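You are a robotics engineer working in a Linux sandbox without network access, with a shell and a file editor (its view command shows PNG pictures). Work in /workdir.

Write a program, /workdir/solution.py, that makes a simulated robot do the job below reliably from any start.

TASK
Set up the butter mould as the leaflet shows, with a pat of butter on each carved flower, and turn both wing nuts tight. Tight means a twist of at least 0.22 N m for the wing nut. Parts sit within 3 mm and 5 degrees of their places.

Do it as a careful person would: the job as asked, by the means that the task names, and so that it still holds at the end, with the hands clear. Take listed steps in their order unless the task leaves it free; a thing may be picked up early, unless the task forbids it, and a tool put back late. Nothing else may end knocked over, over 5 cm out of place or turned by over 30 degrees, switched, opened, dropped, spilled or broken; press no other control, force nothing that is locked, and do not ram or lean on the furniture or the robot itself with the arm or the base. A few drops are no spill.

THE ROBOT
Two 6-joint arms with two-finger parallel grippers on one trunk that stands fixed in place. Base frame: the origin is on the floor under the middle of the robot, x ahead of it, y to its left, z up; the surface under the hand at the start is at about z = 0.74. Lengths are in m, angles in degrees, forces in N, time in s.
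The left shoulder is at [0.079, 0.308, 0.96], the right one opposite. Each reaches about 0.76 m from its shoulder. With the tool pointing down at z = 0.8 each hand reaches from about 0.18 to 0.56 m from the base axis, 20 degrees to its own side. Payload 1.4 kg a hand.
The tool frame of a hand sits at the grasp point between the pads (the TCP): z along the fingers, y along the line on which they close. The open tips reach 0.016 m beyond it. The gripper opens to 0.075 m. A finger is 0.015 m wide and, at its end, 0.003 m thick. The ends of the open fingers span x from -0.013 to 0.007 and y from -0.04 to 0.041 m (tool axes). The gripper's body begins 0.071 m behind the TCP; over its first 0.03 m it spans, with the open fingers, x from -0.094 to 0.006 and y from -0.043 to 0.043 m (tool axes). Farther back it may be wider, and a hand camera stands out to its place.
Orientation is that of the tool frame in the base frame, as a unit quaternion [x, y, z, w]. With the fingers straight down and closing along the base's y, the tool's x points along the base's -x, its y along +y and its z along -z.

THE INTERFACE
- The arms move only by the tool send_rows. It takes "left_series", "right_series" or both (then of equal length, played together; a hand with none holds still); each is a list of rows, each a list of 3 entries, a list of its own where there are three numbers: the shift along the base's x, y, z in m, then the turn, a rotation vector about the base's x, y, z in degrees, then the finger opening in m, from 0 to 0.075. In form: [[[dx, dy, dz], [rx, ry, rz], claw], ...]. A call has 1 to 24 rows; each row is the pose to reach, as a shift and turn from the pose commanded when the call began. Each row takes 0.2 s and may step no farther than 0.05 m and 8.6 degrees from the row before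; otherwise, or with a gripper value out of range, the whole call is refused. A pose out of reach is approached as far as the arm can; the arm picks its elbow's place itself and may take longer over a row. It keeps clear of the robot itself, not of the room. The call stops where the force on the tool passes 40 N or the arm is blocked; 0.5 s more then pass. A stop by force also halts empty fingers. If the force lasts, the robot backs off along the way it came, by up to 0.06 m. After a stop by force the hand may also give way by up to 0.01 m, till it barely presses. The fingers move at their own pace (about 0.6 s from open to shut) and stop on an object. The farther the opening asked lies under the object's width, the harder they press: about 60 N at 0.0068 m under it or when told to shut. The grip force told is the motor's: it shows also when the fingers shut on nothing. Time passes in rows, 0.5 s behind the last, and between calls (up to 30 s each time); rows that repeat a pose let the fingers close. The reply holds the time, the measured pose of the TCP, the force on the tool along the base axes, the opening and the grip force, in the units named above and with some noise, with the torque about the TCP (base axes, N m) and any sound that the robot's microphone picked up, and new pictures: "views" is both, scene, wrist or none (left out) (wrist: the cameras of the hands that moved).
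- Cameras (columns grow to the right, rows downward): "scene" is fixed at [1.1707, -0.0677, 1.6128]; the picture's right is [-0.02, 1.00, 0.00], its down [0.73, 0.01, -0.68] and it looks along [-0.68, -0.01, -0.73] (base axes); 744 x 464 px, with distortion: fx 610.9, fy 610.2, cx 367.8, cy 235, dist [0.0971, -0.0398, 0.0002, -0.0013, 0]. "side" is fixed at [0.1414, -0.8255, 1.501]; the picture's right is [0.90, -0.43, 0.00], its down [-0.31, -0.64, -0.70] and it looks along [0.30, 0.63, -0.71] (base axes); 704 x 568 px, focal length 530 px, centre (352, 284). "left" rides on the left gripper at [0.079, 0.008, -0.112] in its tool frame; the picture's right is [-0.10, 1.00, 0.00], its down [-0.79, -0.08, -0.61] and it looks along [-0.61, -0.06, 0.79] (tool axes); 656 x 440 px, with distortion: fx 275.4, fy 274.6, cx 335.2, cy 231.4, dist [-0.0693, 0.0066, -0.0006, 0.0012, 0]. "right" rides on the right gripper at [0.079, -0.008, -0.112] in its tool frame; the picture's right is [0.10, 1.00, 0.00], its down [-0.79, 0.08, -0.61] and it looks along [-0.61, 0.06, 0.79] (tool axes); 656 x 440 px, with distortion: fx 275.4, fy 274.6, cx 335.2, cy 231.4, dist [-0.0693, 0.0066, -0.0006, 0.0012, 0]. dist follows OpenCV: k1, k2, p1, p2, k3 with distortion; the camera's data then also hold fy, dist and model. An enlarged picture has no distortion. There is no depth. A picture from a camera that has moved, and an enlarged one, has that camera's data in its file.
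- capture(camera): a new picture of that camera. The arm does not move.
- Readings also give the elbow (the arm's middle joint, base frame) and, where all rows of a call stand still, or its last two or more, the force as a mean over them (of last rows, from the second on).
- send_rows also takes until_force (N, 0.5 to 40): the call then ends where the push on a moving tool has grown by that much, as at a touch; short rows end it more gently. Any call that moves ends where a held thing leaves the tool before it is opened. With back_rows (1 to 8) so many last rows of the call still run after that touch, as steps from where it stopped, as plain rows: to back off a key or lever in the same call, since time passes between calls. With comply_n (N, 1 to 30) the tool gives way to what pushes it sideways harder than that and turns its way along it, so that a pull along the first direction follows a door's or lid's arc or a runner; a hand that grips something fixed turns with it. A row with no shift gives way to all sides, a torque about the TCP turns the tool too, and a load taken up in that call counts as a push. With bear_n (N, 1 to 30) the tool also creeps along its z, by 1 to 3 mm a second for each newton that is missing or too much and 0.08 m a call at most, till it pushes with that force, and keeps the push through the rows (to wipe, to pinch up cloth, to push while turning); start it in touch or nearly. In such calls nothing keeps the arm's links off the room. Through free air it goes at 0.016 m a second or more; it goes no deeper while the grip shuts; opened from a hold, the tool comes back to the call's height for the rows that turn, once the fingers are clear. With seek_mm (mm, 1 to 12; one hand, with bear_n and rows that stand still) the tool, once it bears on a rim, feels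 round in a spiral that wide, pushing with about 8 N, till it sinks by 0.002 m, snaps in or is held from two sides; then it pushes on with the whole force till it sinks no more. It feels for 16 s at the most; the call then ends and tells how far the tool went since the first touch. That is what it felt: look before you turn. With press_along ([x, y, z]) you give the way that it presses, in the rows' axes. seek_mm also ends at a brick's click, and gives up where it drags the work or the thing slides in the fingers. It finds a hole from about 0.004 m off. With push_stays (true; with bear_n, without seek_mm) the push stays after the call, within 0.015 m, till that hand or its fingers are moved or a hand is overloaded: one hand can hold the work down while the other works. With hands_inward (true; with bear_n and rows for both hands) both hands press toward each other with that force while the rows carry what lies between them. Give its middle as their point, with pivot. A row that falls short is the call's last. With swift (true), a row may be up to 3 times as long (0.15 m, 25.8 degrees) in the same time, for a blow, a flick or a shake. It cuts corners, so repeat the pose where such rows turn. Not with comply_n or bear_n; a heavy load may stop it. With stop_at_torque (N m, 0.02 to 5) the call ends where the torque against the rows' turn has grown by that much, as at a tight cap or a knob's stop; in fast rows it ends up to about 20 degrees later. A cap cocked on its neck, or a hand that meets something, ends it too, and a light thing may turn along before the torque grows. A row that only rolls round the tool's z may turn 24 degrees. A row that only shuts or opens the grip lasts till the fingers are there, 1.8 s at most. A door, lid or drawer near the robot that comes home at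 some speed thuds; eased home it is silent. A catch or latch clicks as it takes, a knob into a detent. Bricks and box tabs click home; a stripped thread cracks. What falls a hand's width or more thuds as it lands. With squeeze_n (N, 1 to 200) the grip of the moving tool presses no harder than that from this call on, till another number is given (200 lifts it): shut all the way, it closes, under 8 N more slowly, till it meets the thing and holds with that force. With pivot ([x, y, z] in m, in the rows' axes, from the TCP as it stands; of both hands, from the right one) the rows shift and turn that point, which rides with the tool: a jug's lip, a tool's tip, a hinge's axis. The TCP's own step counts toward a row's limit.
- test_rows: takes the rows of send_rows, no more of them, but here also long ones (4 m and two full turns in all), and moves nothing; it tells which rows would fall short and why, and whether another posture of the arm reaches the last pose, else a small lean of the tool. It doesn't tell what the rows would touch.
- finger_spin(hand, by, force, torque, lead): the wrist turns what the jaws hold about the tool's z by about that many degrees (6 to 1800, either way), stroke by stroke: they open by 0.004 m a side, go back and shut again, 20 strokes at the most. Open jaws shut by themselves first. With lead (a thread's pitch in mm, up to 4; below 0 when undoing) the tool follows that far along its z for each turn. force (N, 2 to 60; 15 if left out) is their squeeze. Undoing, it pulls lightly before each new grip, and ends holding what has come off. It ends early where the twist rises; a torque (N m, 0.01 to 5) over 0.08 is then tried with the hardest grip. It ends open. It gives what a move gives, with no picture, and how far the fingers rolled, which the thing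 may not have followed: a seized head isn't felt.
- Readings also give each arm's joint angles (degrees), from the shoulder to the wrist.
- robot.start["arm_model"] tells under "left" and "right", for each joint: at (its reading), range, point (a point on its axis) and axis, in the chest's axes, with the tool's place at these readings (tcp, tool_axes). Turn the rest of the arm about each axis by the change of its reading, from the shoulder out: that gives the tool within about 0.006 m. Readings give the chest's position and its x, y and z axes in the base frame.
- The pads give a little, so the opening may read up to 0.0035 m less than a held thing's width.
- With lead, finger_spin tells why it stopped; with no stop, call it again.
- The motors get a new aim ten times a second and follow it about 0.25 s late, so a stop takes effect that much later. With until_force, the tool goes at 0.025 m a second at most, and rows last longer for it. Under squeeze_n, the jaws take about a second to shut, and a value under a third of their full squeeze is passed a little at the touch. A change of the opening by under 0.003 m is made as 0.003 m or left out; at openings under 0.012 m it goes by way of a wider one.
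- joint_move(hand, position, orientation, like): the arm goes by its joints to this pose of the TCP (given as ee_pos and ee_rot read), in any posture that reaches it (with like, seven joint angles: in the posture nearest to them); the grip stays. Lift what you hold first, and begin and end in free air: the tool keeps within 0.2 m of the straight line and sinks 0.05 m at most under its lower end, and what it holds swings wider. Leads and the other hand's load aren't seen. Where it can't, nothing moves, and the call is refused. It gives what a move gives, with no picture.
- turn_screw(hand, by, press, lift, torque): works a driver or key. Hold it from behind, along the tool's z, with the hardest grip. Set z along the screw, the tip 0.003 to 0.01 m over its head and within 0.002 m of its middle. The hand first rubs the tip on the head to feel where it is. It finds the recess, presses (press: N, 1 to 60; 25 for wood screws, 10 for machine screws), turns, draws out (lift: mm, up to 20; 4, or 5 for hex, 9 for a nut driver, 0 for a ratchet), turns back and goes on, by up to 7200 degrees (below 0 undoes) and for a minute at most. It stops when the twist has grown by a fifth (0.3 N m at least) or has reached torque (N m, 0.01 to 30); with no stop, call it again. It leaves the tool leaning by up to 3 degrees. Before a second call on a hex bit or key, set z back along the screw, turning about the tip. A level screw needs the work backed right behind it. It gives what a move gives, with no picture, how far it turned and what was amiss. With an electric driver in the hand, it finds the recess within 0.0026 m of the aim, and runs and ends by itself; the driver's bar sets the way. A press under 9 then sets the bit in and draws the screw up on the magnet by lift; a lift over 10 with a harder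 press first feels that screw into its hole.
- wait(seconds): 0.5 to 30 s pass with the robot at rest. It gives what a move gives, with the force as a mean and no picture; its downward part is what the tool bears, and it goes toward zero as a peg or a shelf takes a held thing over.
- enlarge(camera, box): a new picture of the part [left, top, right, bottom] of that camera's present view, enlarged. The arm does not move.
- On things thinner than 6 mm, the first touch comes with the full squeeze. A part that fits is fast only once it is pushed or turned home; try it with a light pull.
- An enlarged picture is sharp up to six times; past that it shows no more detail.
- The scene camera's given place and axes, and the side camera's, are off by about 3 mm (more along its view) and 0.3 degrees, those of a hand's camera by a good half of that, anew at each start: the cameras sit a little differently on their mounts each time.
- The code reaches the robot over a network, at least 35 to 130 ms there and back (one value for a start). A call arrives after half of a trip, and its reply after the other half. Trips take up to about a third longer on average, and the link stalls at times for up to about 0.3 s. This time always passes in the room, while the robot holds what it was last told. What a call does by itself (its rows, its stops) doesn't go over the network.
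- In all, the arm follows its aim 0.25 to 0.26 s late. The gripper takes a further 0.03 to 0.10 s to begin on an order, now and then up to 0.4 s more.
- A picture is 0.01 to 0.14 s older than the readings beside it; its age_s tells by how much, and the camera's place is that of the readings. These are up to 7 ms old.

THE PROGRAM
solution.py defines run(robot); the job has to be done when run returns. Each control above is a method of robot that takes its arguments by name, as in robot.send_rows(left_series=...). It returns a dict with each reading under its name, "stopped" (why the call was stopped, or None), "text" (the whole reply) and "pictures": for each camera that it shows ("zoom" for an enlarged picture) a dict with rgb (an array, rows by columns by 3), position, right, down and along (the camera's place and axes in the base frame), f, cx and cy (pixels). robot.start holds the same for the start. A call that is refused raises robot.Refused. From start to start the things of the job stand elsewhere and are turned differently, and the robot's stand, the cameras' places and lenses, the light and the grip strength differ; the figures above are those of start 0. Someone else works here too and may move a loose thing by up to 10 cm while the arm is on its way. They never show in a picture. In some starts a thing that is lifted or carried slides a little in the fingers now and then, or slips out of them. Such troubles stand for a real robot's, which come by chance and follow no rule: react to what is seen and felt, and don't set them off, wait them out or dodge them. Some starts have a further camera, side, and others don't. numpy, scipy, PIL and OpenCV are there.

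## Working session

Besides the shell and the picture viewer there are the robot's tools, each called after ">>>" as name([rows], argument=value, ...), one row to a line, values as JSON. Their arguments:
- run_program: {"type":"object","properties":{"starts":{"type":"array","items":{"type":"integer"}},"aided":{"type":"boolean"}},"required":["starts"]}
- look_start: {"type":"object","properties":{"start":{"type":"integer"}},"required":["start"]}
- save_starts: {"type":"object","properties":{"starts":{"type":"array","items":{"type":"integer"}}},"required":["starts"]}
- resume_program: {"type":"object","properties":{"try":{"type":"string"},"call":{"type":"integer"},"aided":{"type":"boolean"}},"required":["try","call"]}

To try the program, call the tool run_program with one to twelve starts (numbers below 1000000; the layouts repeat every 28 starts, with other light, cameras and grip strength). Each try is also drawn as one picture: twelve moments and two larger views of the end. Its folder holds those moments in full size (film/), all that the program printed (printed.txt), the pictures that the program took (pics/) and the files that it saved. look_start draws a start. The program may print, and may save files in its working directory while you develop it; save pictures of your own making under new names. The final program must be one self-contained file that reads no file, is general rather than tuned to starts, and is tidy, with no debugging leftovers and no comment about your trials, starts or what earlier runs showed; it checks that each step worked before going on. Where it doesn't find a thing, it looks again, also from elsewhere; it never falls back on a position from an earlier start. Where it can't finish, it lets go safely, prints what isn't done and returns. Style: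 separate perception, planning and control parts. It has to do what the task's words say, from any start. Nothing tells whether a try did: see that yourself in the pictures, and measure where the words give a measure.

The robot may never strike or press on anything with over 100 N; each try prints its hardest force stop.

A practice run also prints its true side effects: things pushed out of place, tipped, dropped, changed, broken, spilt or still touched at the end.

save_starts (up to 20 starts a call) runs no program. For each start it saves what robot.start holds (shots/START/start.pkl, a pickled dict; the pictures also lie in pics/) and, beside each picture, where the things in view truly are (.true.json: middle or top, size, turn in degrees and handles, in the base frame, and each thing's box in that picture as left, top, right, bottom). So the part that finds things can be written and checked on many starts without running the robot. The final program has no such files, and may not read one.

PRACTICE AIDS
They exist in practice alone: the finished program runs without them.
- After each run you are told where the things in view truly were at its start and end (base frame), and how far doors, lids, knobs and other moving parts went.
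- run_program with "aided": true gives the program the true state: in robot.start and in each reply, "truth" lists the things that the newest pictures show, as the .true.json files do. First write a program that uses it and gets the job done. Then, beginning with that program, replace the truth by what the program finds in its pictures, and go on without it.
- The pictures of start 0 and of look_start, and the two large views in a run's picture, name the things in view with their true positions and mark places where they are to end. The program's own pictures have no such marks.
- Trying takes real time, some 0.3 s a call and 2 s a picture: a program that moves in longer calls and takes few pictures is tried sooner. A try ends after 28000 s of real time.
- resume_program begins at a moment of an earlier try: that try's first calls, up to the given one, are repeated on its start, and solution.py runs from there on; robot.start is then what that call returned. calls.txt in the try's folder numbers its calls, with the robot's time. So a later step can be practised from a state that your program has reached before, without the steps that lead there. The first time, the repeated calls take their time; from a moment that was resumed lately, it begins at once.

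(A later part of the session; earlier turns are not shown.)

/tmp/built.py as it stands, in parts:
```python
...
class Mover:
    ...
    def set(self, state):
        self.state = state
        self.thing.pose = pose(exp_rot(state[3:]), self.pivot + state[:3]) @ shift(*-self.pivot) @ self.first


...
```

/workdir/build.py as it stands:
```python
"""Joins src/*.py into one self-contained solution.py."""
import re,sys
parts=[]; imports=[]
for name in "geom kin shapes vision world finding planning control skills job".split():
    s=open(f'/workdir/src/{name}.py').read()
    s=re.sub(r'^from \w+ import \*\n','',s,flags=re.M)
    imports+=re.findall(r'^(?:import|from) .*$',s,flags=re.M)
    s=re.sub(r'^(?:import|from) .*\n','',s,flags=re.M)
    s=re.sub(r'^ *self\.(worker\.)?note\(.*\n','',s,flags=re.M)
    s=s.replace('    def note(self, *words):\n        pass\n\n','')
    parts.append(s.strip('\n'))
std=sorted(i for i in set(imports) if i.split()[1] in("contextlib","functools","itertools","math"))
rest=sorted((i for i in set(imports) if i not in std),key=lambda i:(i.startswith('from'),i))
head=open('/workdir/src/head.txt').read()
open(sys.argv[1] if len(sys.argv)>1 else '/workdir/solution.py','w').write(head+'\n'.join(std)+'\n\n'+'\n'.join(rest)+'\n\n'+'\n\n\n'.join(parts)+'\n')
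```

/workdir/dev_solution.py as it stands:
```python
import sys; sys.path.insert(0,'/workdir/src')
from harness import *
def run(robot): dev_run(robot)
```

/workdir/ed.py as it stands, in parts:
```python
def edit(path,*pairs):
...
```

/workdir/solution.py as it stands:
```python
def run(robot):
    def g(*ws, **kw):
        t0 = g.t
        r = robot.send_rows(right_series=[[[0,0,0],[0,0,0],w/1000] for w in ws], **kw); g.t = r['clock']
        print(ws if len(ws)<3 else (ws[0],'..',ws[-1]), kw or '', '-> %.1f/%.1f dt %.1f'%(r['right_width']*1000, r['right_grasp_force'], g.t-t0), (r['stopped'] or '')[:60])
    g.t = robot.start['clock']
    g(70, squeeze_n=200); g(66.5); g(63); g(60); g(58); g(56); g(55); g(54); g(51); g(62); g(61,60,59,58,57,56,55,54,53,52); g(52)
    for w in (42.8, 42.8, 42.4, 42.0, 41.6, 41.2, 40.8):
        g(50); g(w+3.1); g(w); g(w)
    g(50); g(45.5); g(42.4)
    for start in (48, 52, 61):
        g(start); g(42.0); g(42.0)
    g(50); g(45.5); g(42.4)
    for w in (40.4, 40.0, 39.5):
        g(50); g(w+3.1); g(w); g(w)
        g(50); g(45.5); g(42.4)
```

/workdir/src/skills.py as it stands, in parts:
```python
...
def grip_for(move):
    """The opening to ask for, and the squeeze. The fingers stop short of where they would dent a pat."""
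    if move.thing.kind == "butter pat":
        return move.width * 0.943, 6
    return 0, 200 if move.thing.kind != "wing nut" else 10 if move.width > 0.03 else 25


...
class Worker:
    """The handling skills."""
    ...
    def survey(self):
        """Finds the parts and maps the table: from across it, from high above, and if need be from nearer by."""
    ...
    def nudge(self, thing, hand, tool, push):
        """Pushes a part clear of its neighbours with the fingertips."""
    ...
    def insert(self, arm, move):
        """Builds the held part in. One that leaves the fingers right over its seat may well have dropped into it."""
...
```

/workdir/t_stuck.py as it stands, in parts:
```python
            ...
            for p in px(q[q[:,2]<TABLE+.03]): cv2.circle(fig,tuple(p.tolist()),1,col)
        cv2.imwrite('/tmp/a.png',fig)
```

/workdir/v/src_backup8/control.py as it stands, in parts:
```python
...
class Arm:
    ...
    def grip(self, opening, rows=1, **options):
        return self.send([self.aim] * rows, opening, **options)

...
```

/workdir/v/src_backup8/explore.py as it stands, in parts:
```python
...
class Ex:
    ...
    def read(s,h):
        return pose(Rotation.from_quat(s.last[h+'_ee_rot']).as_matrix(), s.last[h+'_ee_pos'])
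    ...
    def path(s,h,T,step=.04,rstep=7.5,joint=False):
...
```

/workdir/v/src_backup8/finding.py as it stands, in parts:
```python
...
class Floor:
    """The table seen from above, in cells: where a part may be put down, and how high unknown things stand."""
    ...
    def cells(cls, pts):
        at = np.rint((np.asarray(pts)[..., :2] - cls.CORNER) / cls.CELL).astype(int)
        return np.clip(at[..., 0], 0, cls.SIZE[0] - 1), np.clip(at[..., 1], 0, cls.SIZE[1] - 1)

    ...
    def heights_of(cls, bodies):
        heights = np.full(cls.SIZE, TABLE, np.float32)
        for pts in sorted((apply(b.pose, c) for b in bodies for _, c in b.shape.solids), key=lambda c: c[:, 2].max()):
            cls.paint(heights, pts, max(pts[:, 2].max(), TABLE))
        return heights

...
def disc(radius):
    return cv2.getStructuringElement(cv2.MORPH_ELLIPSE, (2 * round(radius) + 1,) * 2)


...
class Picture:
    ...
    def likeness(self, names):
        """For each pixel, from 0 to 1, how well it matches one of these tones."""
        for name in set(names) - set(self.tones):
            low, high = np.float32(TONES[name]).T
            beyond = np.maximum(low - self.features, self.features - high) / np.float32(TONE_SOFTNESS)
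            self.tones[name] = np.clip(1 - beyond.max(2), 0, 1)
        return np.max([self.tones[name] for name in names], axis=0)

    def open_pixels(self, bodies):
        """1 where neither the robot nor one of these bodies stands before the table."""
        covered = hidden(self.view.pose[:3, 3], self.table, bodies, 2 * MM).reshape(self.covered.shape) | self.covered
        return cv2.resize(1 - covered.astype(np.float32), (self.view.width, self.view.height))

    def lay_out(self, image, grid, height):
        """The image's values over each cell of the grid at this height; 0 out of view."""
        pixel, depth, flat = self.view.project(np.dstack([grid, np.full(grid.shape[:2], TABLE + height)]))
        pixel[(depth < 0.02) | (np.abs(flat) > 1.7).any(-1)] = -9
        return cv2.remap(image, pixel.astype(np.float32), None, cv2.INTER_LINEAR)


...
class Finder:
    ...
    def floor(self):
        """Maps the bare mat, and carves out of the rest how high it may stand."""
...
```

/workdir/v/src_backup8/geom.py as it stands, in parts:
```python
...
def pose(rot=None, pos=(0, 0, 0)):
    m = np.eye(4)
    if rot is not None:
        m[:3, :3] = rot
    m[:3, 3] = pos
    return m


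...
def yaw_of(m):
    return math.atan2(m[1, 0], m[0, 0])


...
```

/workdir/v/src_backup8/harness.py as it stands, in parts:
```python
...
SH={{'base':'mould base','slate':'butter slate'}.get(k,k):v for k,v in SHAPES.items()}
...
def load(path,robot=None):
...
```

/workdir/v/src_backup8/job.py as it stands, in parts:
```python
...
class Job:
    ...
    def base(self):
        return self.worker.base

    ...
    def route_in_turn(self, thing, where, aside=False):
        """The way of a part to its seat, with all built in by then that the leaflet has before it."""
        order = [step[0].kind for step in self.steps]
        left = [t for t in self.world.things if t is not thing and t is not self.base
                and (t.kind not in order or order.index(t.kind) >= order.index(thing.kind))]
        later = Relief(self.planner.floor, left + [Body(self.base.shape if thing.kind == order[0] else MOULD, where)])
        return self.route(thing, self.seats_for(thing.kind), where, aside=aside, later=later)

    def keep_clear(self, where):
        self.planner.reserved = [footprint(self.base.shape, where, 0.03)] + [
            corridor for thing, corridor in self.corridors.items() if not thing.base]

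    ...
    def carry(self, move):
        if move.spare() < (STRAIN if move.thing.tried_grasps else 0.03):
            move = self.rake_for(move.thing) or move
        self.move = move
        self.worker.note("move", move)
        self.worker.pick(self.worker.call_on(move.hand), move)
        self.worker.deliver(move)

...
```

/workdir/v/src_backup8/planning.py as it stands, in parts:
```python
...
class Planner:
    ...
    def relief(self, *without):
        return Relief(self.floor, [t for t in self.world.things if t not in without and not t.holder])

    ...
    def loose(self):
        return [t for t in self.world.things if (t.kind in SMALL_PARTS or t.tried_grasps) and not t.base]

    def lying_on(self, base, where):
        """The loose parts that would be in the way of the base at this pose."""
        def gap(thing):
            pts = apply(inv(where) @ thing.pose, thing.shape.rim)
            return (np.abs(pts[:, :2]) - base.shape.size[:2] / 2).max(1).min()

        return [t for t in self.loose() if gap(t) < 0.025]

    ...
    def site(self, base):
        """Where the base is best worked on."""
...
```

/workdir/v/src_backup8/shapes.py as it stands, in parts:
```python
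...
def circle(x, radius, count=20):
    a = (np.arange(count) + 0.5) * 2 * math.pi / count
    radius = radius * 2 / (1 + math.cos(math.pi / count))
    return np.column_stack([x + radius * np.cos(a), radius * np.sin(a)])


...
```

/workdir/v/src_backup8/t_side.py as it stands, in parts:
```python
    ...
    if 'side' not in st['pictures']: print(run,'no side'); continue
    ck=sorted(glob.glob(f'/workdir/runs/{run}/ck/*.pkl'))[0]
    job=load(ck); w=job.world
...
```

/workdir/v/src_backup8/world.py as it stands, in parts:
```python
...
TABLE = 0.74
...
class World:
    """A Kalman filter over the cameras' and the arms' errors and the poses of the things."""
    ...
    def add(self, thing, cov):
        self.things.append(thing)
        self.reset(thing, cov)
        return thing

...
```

```bash
cd /workdir && cat > t_floor.py <<'E'
import sys,glob; sys.path.insert(0,'src')
from harness import *
ims=[]
for run in sys.argv[1:]:
    job=load(sorted(glob.glob(f'runs/{run}/ck/*.pkl'))[0]); fl=job.planner.floor; w=job.world
    im=np.zeros((*Floor.SIZE,3),np.uint8); im[fl.usable]=(90,160,90); h=np.clip((fl.heights-TABLE)/0.15,0,1)
    im[h>0.01]=np.outer(100+155*h[h>0.01],[0,0,1])
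    k=Floor.heights_of(w.things); im[k>TABLE+.001]=(200,120,40)
    txt=open(f'runs/{run}/printed.txt').read()
    seen={}
    for f in sorted(glob.glob(f'runs/{run}/rec/*.pkl'))[:14]:
        for t in pickle.load(open(f,'rb'))[2].get('truth') or []:
            if t['name'] not in SH: seen.setdefault((t['name'],round(t['centre'][0],1),round(t['centre'][1],1)),t['centre'])
    for c in seen.values(): i,j=Floor.cells(np.array(c)); cv2.circle(im,(int(j),int(i)),6,(0,255,255),1)
    for y in(-.6,-.5,.5,.6): j=int(Floor.cells(np.array([0,y]))[1]); im[:,j]=128
    cv2.putText(im,run,(5,170),0,.7,(255,255,255),2); ims.append(im[150:500])
while len(ims)%2: ims.append(ims[0]*0)
cv2.imwrite('/tmp/a.png',np.vstack([np.hstack(ims[i:i+2]) for i in range(0,len(ims),2)]))
E
python t_floor.py 064_start35 064_start31 064_start37 064_start38 063_start34 063_start36 062_start29 062_start30
```

```text
(no output)
```

View /tmp/a.png

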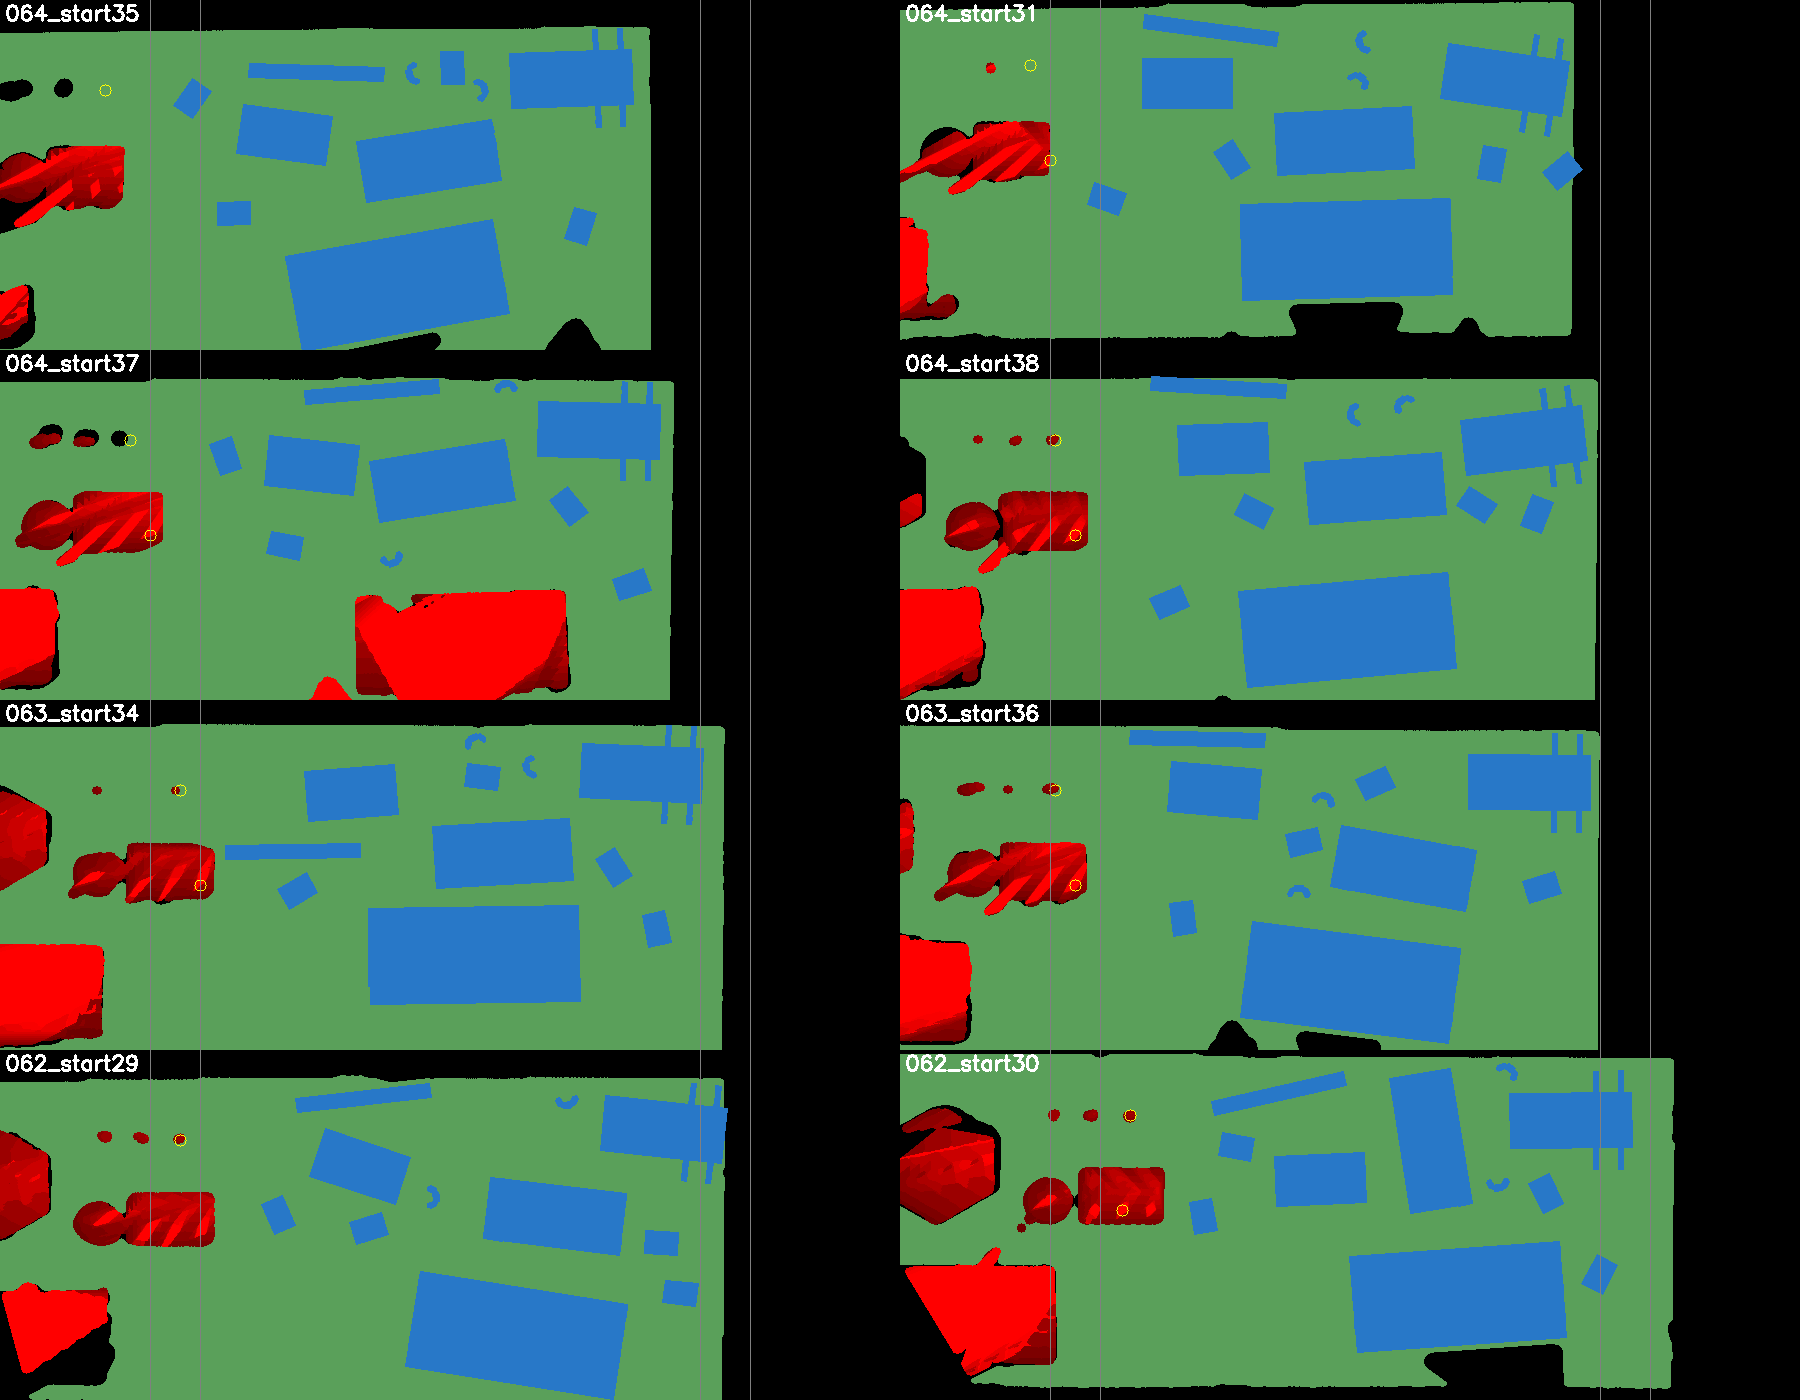

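```bash
cd /workdir && cat replay.py | head -40; mkdir -p sv; cat > t_survey.py <<'E'
import sys,glob; sys.path.insert(0,'src')
from harness import *
class Rep:
    class Refused(Exception): pass
    def __init__(s,run): s.run=run; s.n=0; s.start=pickle.load(open(f'runs/{run}/start.pkl','rb'))
    def __getattr__(s,k):
        def call(**kw):
            s.n+=1; kk,_,r=pickle.load(open(f'runs/{s.run}/rec/{s.n:03d}.pkl','rb'))
            if kk!=k: raise StopIteration
            return r
        return call
for run in sys.argv[1:]:
    r=Rep(run); w=World(r.start); wk=Worker(r,w,Planner(w))
    try: wk.survey()
    except StopIteration: pass
    wk.finder.sightings=[]; wk.finder.found={}
    for p in wk.finder.pictures: p.tones={}
    pickle.dump(wk.finder,open(f'sv/{run}.pkl','wb')); print(run,len(wk.finder.pictures),flush=True)
E
(python t_survey.py 064_start35 064_start31 064_start37 064_start38 063_start34 063_start36 063_start4 061_start18 > /tmp/s1.txt 2>&1 &) ; python t_survey.py 062_start29 062_start30 062_start40 062_start43 063_start19 061_start13 039_start0 039_start5; sleep 15; cat /tmp/s1.txt; du -sh sv
```

```text
import sys; sys.path.insert(0,'/workdir/src')
import harness
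from harness import *
harness.REC=False
class End(Exception): pass
class Rob:
    class Refused(Exception): pass
    start=None
    def __init__(s,d,n,last): s.d,s.n,s.last=d,n,last
    def __getattr__(s,k):
        def call(**kw):
            s.n+=1
            if s.n>s.last: raise End('end')
            kk,kw0,r=pickle.load(open(f'{s.d}/rec/{s.n:03d}.pkl','rb'))
            if kk!=k: raise End(f'{s.n}: wanted {k}, was {kk}')
            return r
        return call
def patch(job):
    for t in job.world.things:
        for k,v in dict(handled=False,guesses=[]).items(): t.__dict__.setdefault(k,v)
def replay(d,n,last):
    d=os.path.abspath(d); job=load(f'{d}/ck/{n:03d}.pkl',Rob(d,n,last)); patch(job)
    os.makedirs('/tmp/rp',exist_ok=True); os.chdir('/tmp/rp')
    try: job.work()
    except End as e: print('END',e)
    os.chdir('/workdir'); return job
if __name__=='__main__': replay(sys.argv[1],int(sys.argv[2]),int(sys.argv[3]))
062_start29 9
062_start30 9
062_start40 9
062_start43 9
063_start19 9
061_start13 9
039_start0 9
039_start5 9
064_start35 9
064_start31 9
064_start37 9
064_start38 9
063_start34 9
063_start36 9
063_start4 9
061_start18 9
2.6G	sv
```

```bash
cd /workdir && cat > /tmp/e4.py <<'E'
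import sys; sys.path.insert(0,'/workdir'); sys.path.insert(0,'/workdir/src')
from ed import edit
edit('finding', (('''        other = sum(p.lay_out((1 - p.likeness(["mat", "slate"]))''','''        known = np.zeros(Floor.SIZE, np.uint8)'''),
'''        other = seen = 0
        for p in self.pictures:
            shown = p.open_pixels(things)
            other, seen = other + p.lay_out((1 - p.likeness(["mat", "slate"])) * shown, grid, 0), seen + p.lay_out(shown, grid, 0)
'''),
('''        floor.usable = (cv2.morphologyEx(mat | known, cv2.MORPH_CLOSE, disc(8)) & table > 0) & ~standing
''','''        afar = table & (cv2.distanceTransform(1 - known, cv2.DIST_L2, 5) * Floor.CELL > 0.04)
        small = cv2.dilate(cv2.morphologyEx(afar & (other > np.maximum(0.5, 0.4 * seen)), cv2.MORPH_OPEN, disc(2)), disc(4)) > 0
        own = np.abs(grid[..., 1] - np.clip(grid[..., 1], grid[known > 0][:, 1].min(), grid[known > 0][:, 1].max())) < 0.09
        floor.usable = (cv2.morphologyEx(mat | known, cv2.MORPH_CLOSE, disc(8)) & table > 0) & own & ~standing & ~small
        floor.heights[small] = np.maximum(floor.heights[small], TABLE + 0.06)
'''))
E
python /tmp/e4.py; cat > t_floor.py <<'E'
import sys,glob; sys.path.insert(0,'src')
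from harness import *
ims=[]
for f in sorted(glob.glob('sv/*.pkl')):
    run=f[3:-4]; fd=pickle.load(open(f,'rb')); fl=fd.floor(); w=fd.world
    im=np.zeros((*Floor.SIZE,3),np.uint8); im[fl.usable]=(90,160,90); h=np.clip((fl.heights-TABLE)/0.15,0,1)
    im[h>0.01]=np.outer(100+155*h[h>0.01],[0,0,1])
    k=Floor.heights_of(w.things); im[k>TABLE+.001]=(200,120,40)
    seen={}
    for f in sorted(glob.glob(f'runs/{run}/rec/*.pkl'))[:14]:
        for t in pickle.load(open(f,'rb'))[2].get('truth') or []:
            if t['name'] not in SH: seen.setdefault((t['name'],round(t['centre'][0],1),round(t['centre'][1],1)),t['centre'])
    for c in seen.values(): i,j=Floor.cells(np.array(c)); cv2.circle(im,(int(j),int(i)),6,(0,255,255),1)
    cv2.putText(im,run,(5,170),0,.7,(255,255,255),2); ims.append(cv2.resize(im[150:500,:800],None,fx=.75,fy=.75,interpolation=cv2.INTER_AREA))
while len(ims)%3: ims.append(ims[0]*0)
cv2.imwrite('/tmp/a.png',np.vstack([np.hstack(ims[i:i+3]) for i in range(0,len(ims),3)]))
E
python t_floor.py
```

```text
(no output)
```

View /tmp/a.png

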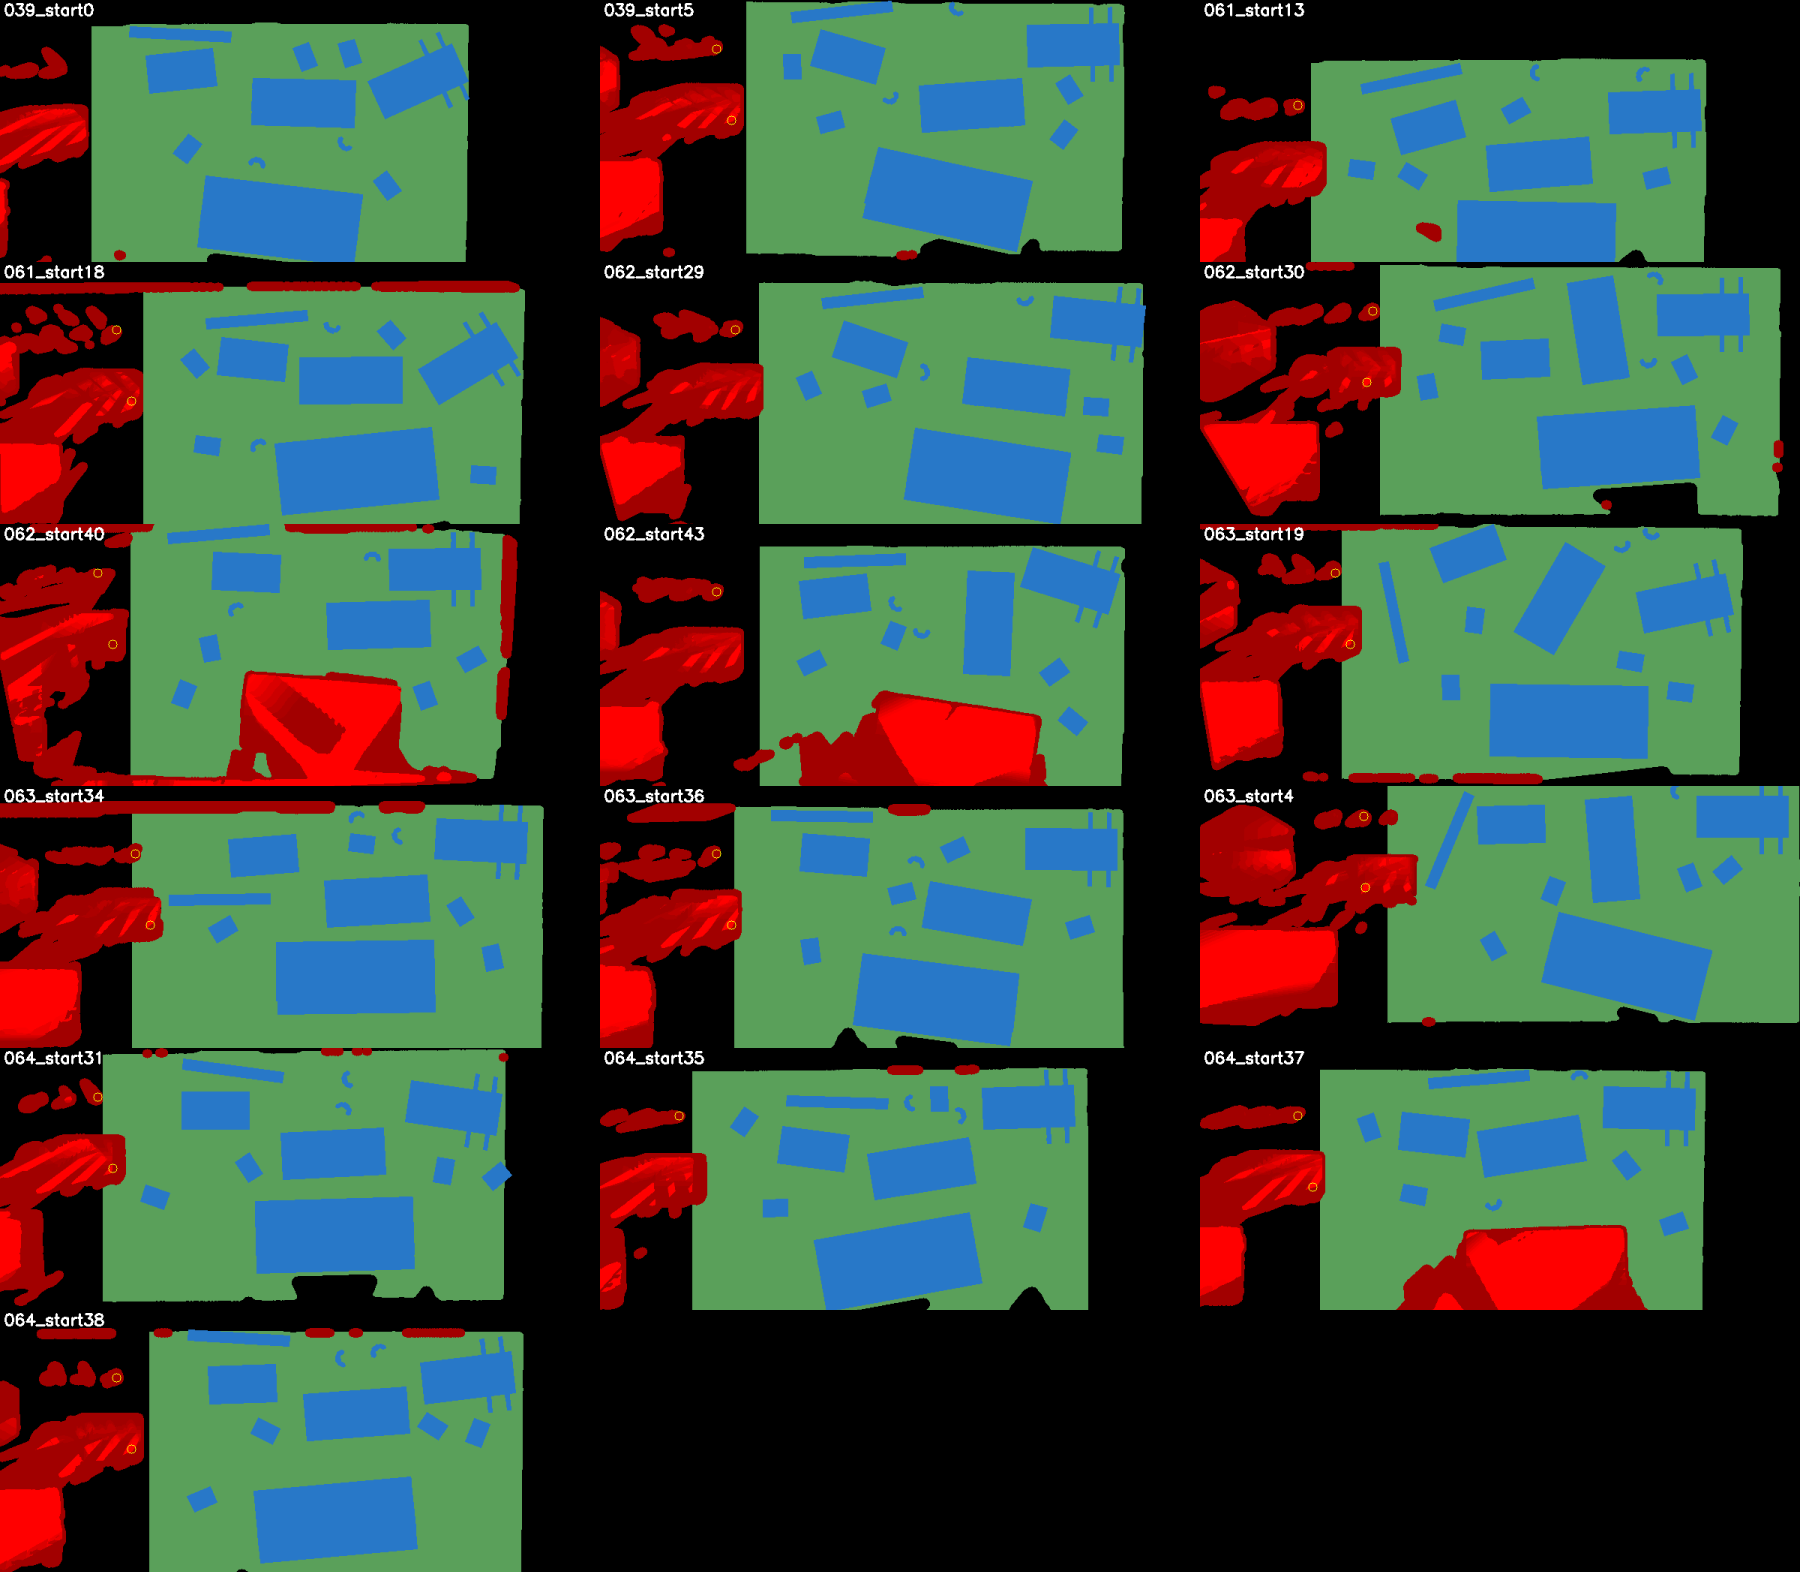

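```bash
cd /workdir && cat > /tmp/e5.py <<'E'
import sys; sys.path.insert(0,'/workdir'); sys.path.insert(0,'/workdir/src')
from ed import edit
edit('finding', ('''afar = table & (cv2''','''afar = cv2.erode(table, disc(14)) & (cv2'''),
('''        """Maps the bare mat, and carves out of the rest how high it may stand."""''',
'''        """Maps the bare mat round the job's own things, and carves out of the rest how high it may stand. Small
        things, which one picture may miss, are taken to be wherever several doubt the mat."""'''))
edit('skills', (('''def grip_for(move):''','''def resting_doubt'''),''),
('''    def pick(self, arm, move):
''','''    def close_on(self, arm, move):
        """Grips a part. On a pat the fingers go to a set opening, short of where they would dent it."""
        if move.thing.kind != "butter pat":
            arm.grip(0, squeeze_n=200 if move.thing.kind != "wing nut" else 10 if move.width > 0.03 else 25)
            return
        for part in (0.943, 0.918, 0.893):
            arm.grip(move.width * part, 2, squeeze_n=200)
            if arm.hand.squeeze > 2.2:
                return
            arm.grip(move.width + 5 * MM)

    def pick(self, arm, move):
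'''),
('''        opening, squeeze = grip_for(move)
        arm.grip(opening, squeeze_n=squeeze)
''','''        self.close_on(arm, move)
'''),
('''(12 if move.rough else 3.5) * MM:''','''(12 if move.rough else 4.2 if thing.kind == "butter pat" else 3.5) * MM:'''))
edit('planning', ('''    def site(self, base):
        """Where the base is best worked on."""
        room = self.relief(base, *self.loose()).room()''','''    def site(self, base, stuck=()):
        """Where the base is best worked on. Loose parts can be moved out of its way, but for the stuck ones."""
        room = self.relief(base, *(t for t in self.loose() if t not in stuck)).room()'''))
edit('job', ('''self.site, self.base_moves, self.prepared, self.corridors = None, 0, set(), {}''',
'''self.site, self.base_moves, self.prepared, self.stuck, self.corridors = None, 0, set(), set(), {}'''),
('''self.site = self.planner.site(self.base)''','''self.site = self.planner.site(self.base, self.stuck)'''),
('''            elif move:
                self.carry(move)
                return True
''','''            elif move:
                self.carry(move)
                return True
            elif thing in in_way and not sited and thing not in self.stuck:
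                self.stuck.add(thing)
                self.site = None
                return True
'''))
edit('harness',("job.__dict__.setdefault('nuts',[])","job.__dict__.setdefault('nuts',[]); job.__dict__.setdefault('stuck',set())"))
E
python /tmp/e5.py; python t_floor.py; cat t_stuck.py; cat > /tmp/t37.py <<'E'
import sys; sys.path.insert(0,'/workdir/src')
from harness import *
job=load('/workdir/runs/064_start37/ck/040.pkl'); p=job.planner; w=job.world
print('site',job.site[:3,3],yaw_of(job.site)/DEG, [(t.kind,t.pose[:3,3]*1000) for t in p.lying_on(job.base,job.site)])
nut=p.lying_on(job.base,job.site)[0]
job.keep_clear(job.site); print(job.route_in_turn(nut,job.site,aside=True), p.nudge(nut))
s=p.site(job.base,{nut}); print(s[:3,3]*1000,yaw_of(s)/DEG,[(t.kind,t.pose[:3,3]*1000) for t in p.lying_on(job.base,s)])
job.base.pose=s; job.keep_clear(s); print(job.route_in_turn(nut,s), p.nudge(nut))
im=np.zeros((*Floor.SIZE,3),np.uint8); im[p.floor.usable]=(90,160,90); k=Floor.heights_of(w.things); im[k>TABLE+.001]=(200,120,40); im[k>TABLE+.03]=(250,200,40)
cv2.imwrite('/tmp/b.png',cv2.resize(im[150:450,250:750],None,fx=2,fy=2))
E
python /tmp/t37.py
```

```text
import sys; sys.path.insert(0,'/workdir/src')
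from harness import *
import t_map2
for r,ck in (('061_start4',410),('061_start19',421)):
    job=load(f'runs/{r}/ck/{ck}.pkl'); P=job.planner; w=job.world
    t=[t for t in w.of_kind('wing nut') if not t.base][0]
    t0=time.time(); m=job.route(t,job.seats_for('wing nut'),job.base.pose)
    print(r,f1(t.pose[:3,3],MM),m and (m.cost,m.hand.name,m.place[:3,3],m.goal), time.time()-t0)
    t0=time.time(); n=P.nudge(t); print(n and (n[0].name,f1(n[1][:3,3],MM),lean_of(n[1]),yaw_of(n[1])/DEG,f1(n[2],MM)),time.time()-t0)
    if r.endswith('19'):
        hand,tool,push=n
        fig=np.zeros((600,600,3),np.uint8); c=t.centre[:2]
        def px(p): return np.round(((p[...,:2]-c)*[-1,-1])[...,::-1]*2500+300).astype(int)
        for u in w.things:
            for _,pts in u.shape.solids: cv2.polylines(fig,[cv2.convexHull(px(apply(u.pose,pts)))],True,(200,200,200))
        for T,col in ((tool,(0,255,0)),(moved(tool,push+unit(push)*.01),(0,0,255))):
            q=apply(T,CLOUD.at(POKING)); 
            for p in px(q[q[:,2]<TABLE+.03]): cv2.circle(fig,tuple(p.tolist()),1,col)
        cv2.imwrite('/tmp/a.png',fig)
site [0.4 0.  0.7] 90.0 [('wing nut', array([412.1, 142.7, 748.9]))]
None None
[335. -30. 740.] 90.0 [('wing nut', array([412.1, 142.7, 748.9])), ('press bar', array([ 282.2, -158. ,  740. ]))]
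<planning.Move object at 0x7f8b0dba0f50> (<world.Hand object at 0x7f8b0167d400>, array([[-1. ,  0. ,  0. ,  0.4],
       [ 0. ,  1. ,  0. ,  0.1],
       [-0. ,  0. , -1. ,  0.8],
       [ 0. ,  0. ,  0. ,  1. ]]), array([0.1, 0. , 0. ]))
```

View /tmp/b.png

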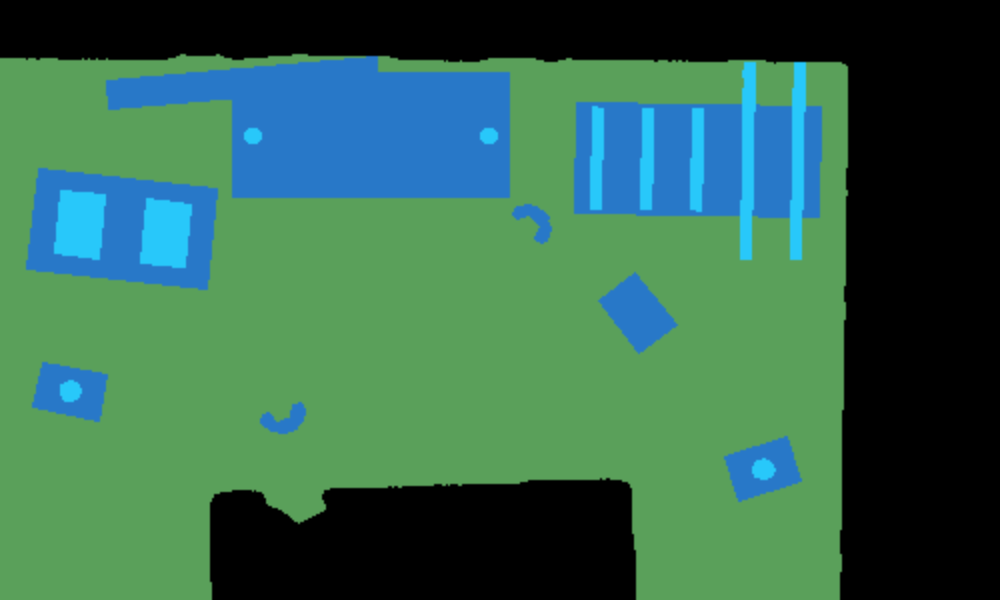

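```bash
cd /workdir && cat > lint.py <<'E'
import ast,sys,builtins,symtable,re
src=open(sys.argv[1]).read(); top=symtable.symtable(src,'s','exec'); defined={s.get_name() for s in top.get_symbols() if s.is_assigned() or s.is_imported() or s.is_namespace()}
used=set()
def walk(t):
    for s in t.get_symbols():
        if s.is_referenced() and (s.is_global() or t is top):
            used.add(s.get_name())
            if s.get_name() not in defined and not hasattr(builtins,s.get_name()): print('undefined',s.get_name(),'in',t.get_name())
        if t.get_type()=='function' and s.is_local() and not s.is_referenced() and not s.is_parameter() and s.get_name()!='_' and not any(c.lookup(s.get_name()).is_free() for c in t.get_children() if s.get_name() in c.get_identifiers()): print('unused local',s.get_name(),'in',t.get_name())
    for c in t.get_children(): walk(c)
walk(top); print('unused globals',defined-used)
tree=ast.parse(src); st=set(); ld=set()
for n in ast.walk(tree):
    if isinstance(n,ast.Attribute): (st if isinstance(n.ctx,ast.Store) else ld).add(n.attr)
    if isinstance(n,ast.ClassDef):
        for b in n.body:
            if isinstance(b,ast.FunctionDef): st.add(b.name)
            if isinstance(b,ast.Assign):
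                for x in ast.walk(b):
                    if isinstance(x,ast.Name) and isinstance(x.ctx,ast.Store): st.add(x.id)
print('never read',sorted(a for a in st-ld if not a.startswith('__')))
import numpy as np,cv2,math,itertools,functools,contextlib
from scipy.spatial.transform import Rotation
ext=set().union(*(dir(o) for o in (np,np.ndarray,np.linalg,np.random,np.random.default_rng(),cv2,math,itertools,functools,contextlib,list,dict,set,str,Rotation)))
print('never set',sorted(ld-st-ext)); print('long lines',[i+1 for i,l in enumerate(src.split('\n')) if len(l)>130])
E
python build.py /tmp/built.py && python lint.py /tmp/built.py; cp dev_solution.py solution.py
```

```text
unused local front in make_leaflet
unused local low in make_leaflet
unused local angle in edge_maps
unused local pool in edge_maps
unused local disc in edge_maps
unused local k in genexpr
unused local masses in weight_torques
unused local given in find_roughly
unused local pts in stencils
unused local kin in spot
unused local count in floor
unused local spares_part in __init__
unused local face_down in plate_grasps
unused local rests in spots
unused local tools in reach
unused local gap in lying_on
unused local upright in carry_base
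unused local hand in carry_base
unused local way in carry_base
unused local part in genexpr
unused local aimed in aims
unused local first in go_together
unused local ahead in swing
unused local length in swing
unused local attempt in start_nut
unused local stroke in screw_down
unused local attempt in move_base
unused local tool in move_base
unused local way in move_base
unused local astray in route
unused local seats in build
unused globals {'Grasps', 'tones', 'run'}
never read ['force']
never set ['capture', 'enlarge', 'equations', 'send_rows', 'start', 'vertices', 'x']
long lines [309, 317, 1029, 1338, 2370, 2464]
```

>>> run_program(starts=[63,65,66,42], aided=true)

```text
start 63: the program ran to its end; ended at 1237 s after 499 calls; force stops 0; side effects: none; picture: runs/066_start63/film.png
truly, at the start (base frame, m): mould base middle [0.527, -0.044, 0.8], turned -81.0 degrees; long side middle [0.362, 0.342, 0.776], turned 2.0 degrees; long side middle [0.364, 0.292, 0.776], turned 2.0 degrees; cross board middle [0.365, 0.242, 0.773], turned 2.0 degrees; cross board middle [0.367, 0.192, 0.773], turned 2.0 degrees; cross board middle [0.368, 0.142, 0.773], turned 2.0 degrees; carved plate middle [0.66, 0.258, 0.746], turned 163.0 degrees; butter pat middle [0.479, -0.291, 0.762], turned -8.0 degrees; pressing block middle [0.341, 0.003, 0.756], turned 1.0 degrees; carved plate middle [0.4, -0.516, 0.746], turned -35.0 degrees; butter pat middle [0.468, -0.376, 0.762], turned -8.0 degrees; pressing block middle [0.63, -0.435, 0.756], turned 91.0 degrees; press bar middle [0.348, -0.269, 0.747], turned 88.0 degrees; wing nut middle [0.384, 0.062, 0.749], turned 13.0 degrees; wing nut middle [0.352, -0.076, 0.749], turned -170.0 degrees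; board stand middle [0.365, 0.242, 0.75], turned -88.0 degrees
truly, at the end (base frame, m): mould base middle [0.378, -0.061, 0.8], turned -91.0 degrees; long side middle [0.407, -0.061, 0.786], turned -91.0 degrees; long side middle [0.349, -0.06, 0.786], turned -91.0 degrees; cross board middle [0.378, -0.061, 0.789], turned 0.0 degrees; cross board middle [0.379, 0.018, 0.789], turned -1.0 degrees; cross board middle [0.378, -0.139, 0.789], turned -1.0 degrees; carved plate middle [0.378, -0.022, 0.77], turned 90.0 degrees; butter pat middle [0.376, -0.102, 0.79], turned 89.0 degrees; pressing block middle [0.377, -0.099, 0.82], turned 89.0 degrees; carved plate middle [0.378, -0.1, 0.77], turned 89.0 degrees; butter pat middle [0.377, -0.021, 0.79], turned 89.0 degrees; pressing block middle [0.379, -0.021, 0.82], turned 89.0 degrees; press bar middle [0.378, -0.06, 0.844], turned 90.0 degrees; wing nut middle [0.379, 0.057, 0.862], turned -143.0 degrees; wing nut middle [0.376, -0.179, 0.862], turned -80.0 degrees; board stand middle [0.365, 0.241, 0.75], turned -88.0 degrees
calls 499 troubles 1 [] The mould is set up and both wing nuts are tight.

start 65: the program ran to its end; ended at 1206 s after 496 calls; force stops 0; side effects: none; picture: runs/066_start65/film.png
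truly, at the start (base frame, m): mould base middle [0.462, -0.016, 0.8], turned -81.0 degrees; long side middle [0.362, 0.397, 0.776], turned -1.0 degrees; long side middle [0.361, 0.347, 0.776], turned -1.0 degrees; cross board middle [0.36, 0.297, 0.773], turned -1.0 degrees; cross board middle [0.36, 0.247, 0.773], turned -1.0 degrees; cross board middle [0.359, 0.197, 0.773], turned -1.0 degrees; carved plate middle [0.513, 0.238, 0.746], turned 38.0 degrees; butter pat middle [0.434, -0.234, 0.762], turned -6.0 degrees; pressing block middle [0.67, 0.363, 0.756], turned -72.0 degrees; carved plate middle [0.413, -0.449, 0.746], turned -161.0 degrees; butter pat middle [0.424, -0.32, 0.762], turned -6.0 degrees; pressing block middle [0.592, -0.33, 0.756], turned 78.0 degrees; press bar middle [0.284, -0.156, 0.747], turned -85.0 degrees; wing nut middle [0.621, -0.116, 0.749], turned -74.0 degrees; wing nut middle [0.272, 0.111, 0.749], turned 92.0 degrees; board stand middle [0.36, 0.297, 0.75], turned -91.0 degrees
truly, at the end (base frame, m): mould base middle [0.405, 0.0, 0.8], turned -88.0 degrees; long side middle [0.434, 0.001, 0.786], turned -88.0 degrees; long side middle [0.377, -0.001, 0.786], turned -88.0 degrees; cross board middle [0.406, 0.0, 0.789], turned 2.0 degrees; cross board middle [0.403, 0.078, 0.789], turned 2.0 degrees; cross board middle [0.408, -0.078, 0.789], turned 2.0 degrees; carved plate middle [0.404, 0.039, 0.77], turned -88.0 degrees; butter pat middle [0.403, 0.039, 0.79], turned 91.0 degrees; pressing block middle [0.404, 0.038, 0.82], turned -88.0 degrees; carved plate middle [0.406, -0.039, 0.77], turned -88.0 degrees; pressing block middle [0.407, -0.039, 0.82], turned 92.0 degrees; press bar middle [0.405, 0.0, 0.844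], turned -88.0 degrees; wing nut middle [0.409, -0.118, 0.862], turned -72.0 degrees; wing nut middle [0.401, 0.117, 0.862], turned -160.0 degrees; board stand middle [0.36, 0.298, 0.75], turned -91.0 degrees; little fir middle [0.38, -0.64, 0.767], turned -90.0 degrees
calls 496 troubles 4 [] The mould is set up and both wing nuts are tight.

start 66: the program ran to its end; ended at 1276 s after 511 calls; force stops 0; side effects: bm butter1 broken; picture: runs/066_start66/film.png
truly, at the start (base frame, m): mould base middle [0.482, 0.051, 0.8], turned -86.0 degrees; long side middle [0.374, 0.446, 0.776], turned 7.0 degrees; long side middle [0.38, 0.396, 0.776], turned 7.0 degrees; cross board middle [0.386, 0.347, 0.773], turned 7.0 degrees; cross board middle [0.392, 0.297, 0.773], turned 7.0 degrees; cross board middle [0.398, 0.247, 0.773], turned 7.0 degrees; carved plate middle [0.533, 0.374, 0.746], turned -21.0 degrees; butter pat middle [0.401, -0.21, 0.762], turned 2.0 degrees; pressing block middle [0.514, 0.254, 0.756], turned 58.0 degrees; carved plate middle [0.711, -0.362, 0.746], turned -66.0 degrees; butter pat middle [0.404, -0.296, 0.762], turned 2.0 degrees; pressing block middle [0.528, -0.192, 0.756], turned -116.0 degrees; press bar middle [0.281, -0.263, 0.747], turned -93.0 degrees; wing nut middle [0.311, 0.105, 0.749], turned 132.0 degrees; wing nut middle [0.335, 0.007, 0.749], turned -174.0 degrees; butter slate middle [0.402, -0.253, 0.744], turned -88.0 degrees
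truly, at the end (base frame, m): mould base middle [0.378, 0.044, 0.8], turned -90.0 degrees; long side middle [0.407, 0.043, 0.786], turned -90.0 degrees; long side middle [0.349, 0.043, 0.786], turned -90.0 degrees; cross board middle [0.378, 0.043, 0.789], turned 0.0 degrees; cross board middle [0.377, -0.035, 0.789], turned 0.0 degrees; cross board middle [0.378, 0.121, 0.789], turned 0.0 degrees; carved plate middle [0.378, 0.005, 0.77], turned -90.0 degrees; butter pat middle [0.377, 0.002, 0.79], turned 90.0 degrees; pressing block middle [0.378, 0.005, 0.82], turned 90.0 degrees; carved plate middle [0.379, 0.083, 0.77], turned 90.0 degrees; butter pat middle [0.38, 0.08, 0.79], turned 90.0 degrees; pressing block middle [0.378, 0.083, 0.82], turned -90.0 degrees; press bar middle [0.378, 0.044, 0.844], turned 90.0 degrees; wing nut middle [0.379, 0.162, 0.862], turned -126.0 degrees; wing nut middle [0.377, -0.074, 0.862], turned -70.0 degrees; little fir middle [0.38, -0.59, 0.767], turned -90.0 degrees
calls 511 troubles 3 [] The mould is set up and both wing nuts are tight.

start 42: the program ran to its end; ended at 1219 s after 472 calls; force stops 0; side effects: none; picture: runs/066_start42/film.png
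truly, at the start (base frame, m): mould base middle [0.469, -0.084, 0.8], turned -83.0 degrees; long side middle [0.373, 0.359, 0.776], turned 5.0 degrees; long side middle [0.378, 0.309, 0.776], turned 5.0 degrees; cross board middle [0.382, 0.259, 0.773], turned 5.0 degrees; cross board middle [0.387, 0.21, 0.773], turned 5.0 degrees; cross board middle [0.392, 0.16, 0.773], turned 5.0 degrees; carved plate middle [0.596, 0.339, 0.746], turned 31.0 degrees; butter pat middle [0.415, -0.301, 0.762], turned -12.0 degrees; pressing block middle [0.531, 0.237, 0.756], turned 52.0 degrees; carved plate middle [0.536, -0.392, 0.746], turned -53.0 degrees; butter pat middle [0.397, -0.385, 0.762], turned -12.0 degrees; pressing block middle [0.676, -0.258, 0.756], turned 142.0 degrees; press bar middle [0.283, -0.395, 0.747], turned -92.0 degrees; wing nut middle [0.602, -0.084, 0.749], turned 116.0 degrees; wing nut middle [0.323, 0.049, 0.749], turned -156.0 degrees; board stand middle [0.382, 0.259, 0.75], turned -85.0 degrees
truly, at the end (base frame, m): mould base middle [0.371, -0.043, 0.8], turned -87.0 degrees; long side middle [0.401, -0.041, 0.786], turned -87.0 degrees; long side middle [0.343, -0.044, 0.786], turned -87.0 degrees; cross board middle [0.372, -0.043, 0.789], turned 3.0 degrees; cross board middle [0.368, 0.035, 0.789], turned 3.0 degrees; cross board middle [0.375, -0.121, 0.789], turned 3.0 degrees; carved plate middle [0.37, -0.005, 0.77], turned -87.0 degrees; butter pat middle [0.374, -0.084, 0.79], turned 93.0 degrees; pressing block middle [0.374, -0.082, 0.82], turned -87.0 degrees; carved plate middle [0.374, -0.082, 0.77], turned 93.0 degrees; butter pat middle [0.371, -0.002, 0.79], turned 93.0 degrees; pressing block middle [0.37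, -0.003, 0.82], turned 93.0 degrees; press bar middle [0.372, -0.043, 0.844], turned 93.0 degrees; wing nut middle [0.377, -0.161, 0.862], turned -79.0 degrees; wing nut middle [0.366, 0.075, 0.862], turned -137.0 degrees; butter slate middle [0.406, -0.343, 0.744], turned -102.0 degrees
calls 472 troubles 3 [] The mould is set up and both wing nuts are tight.
```

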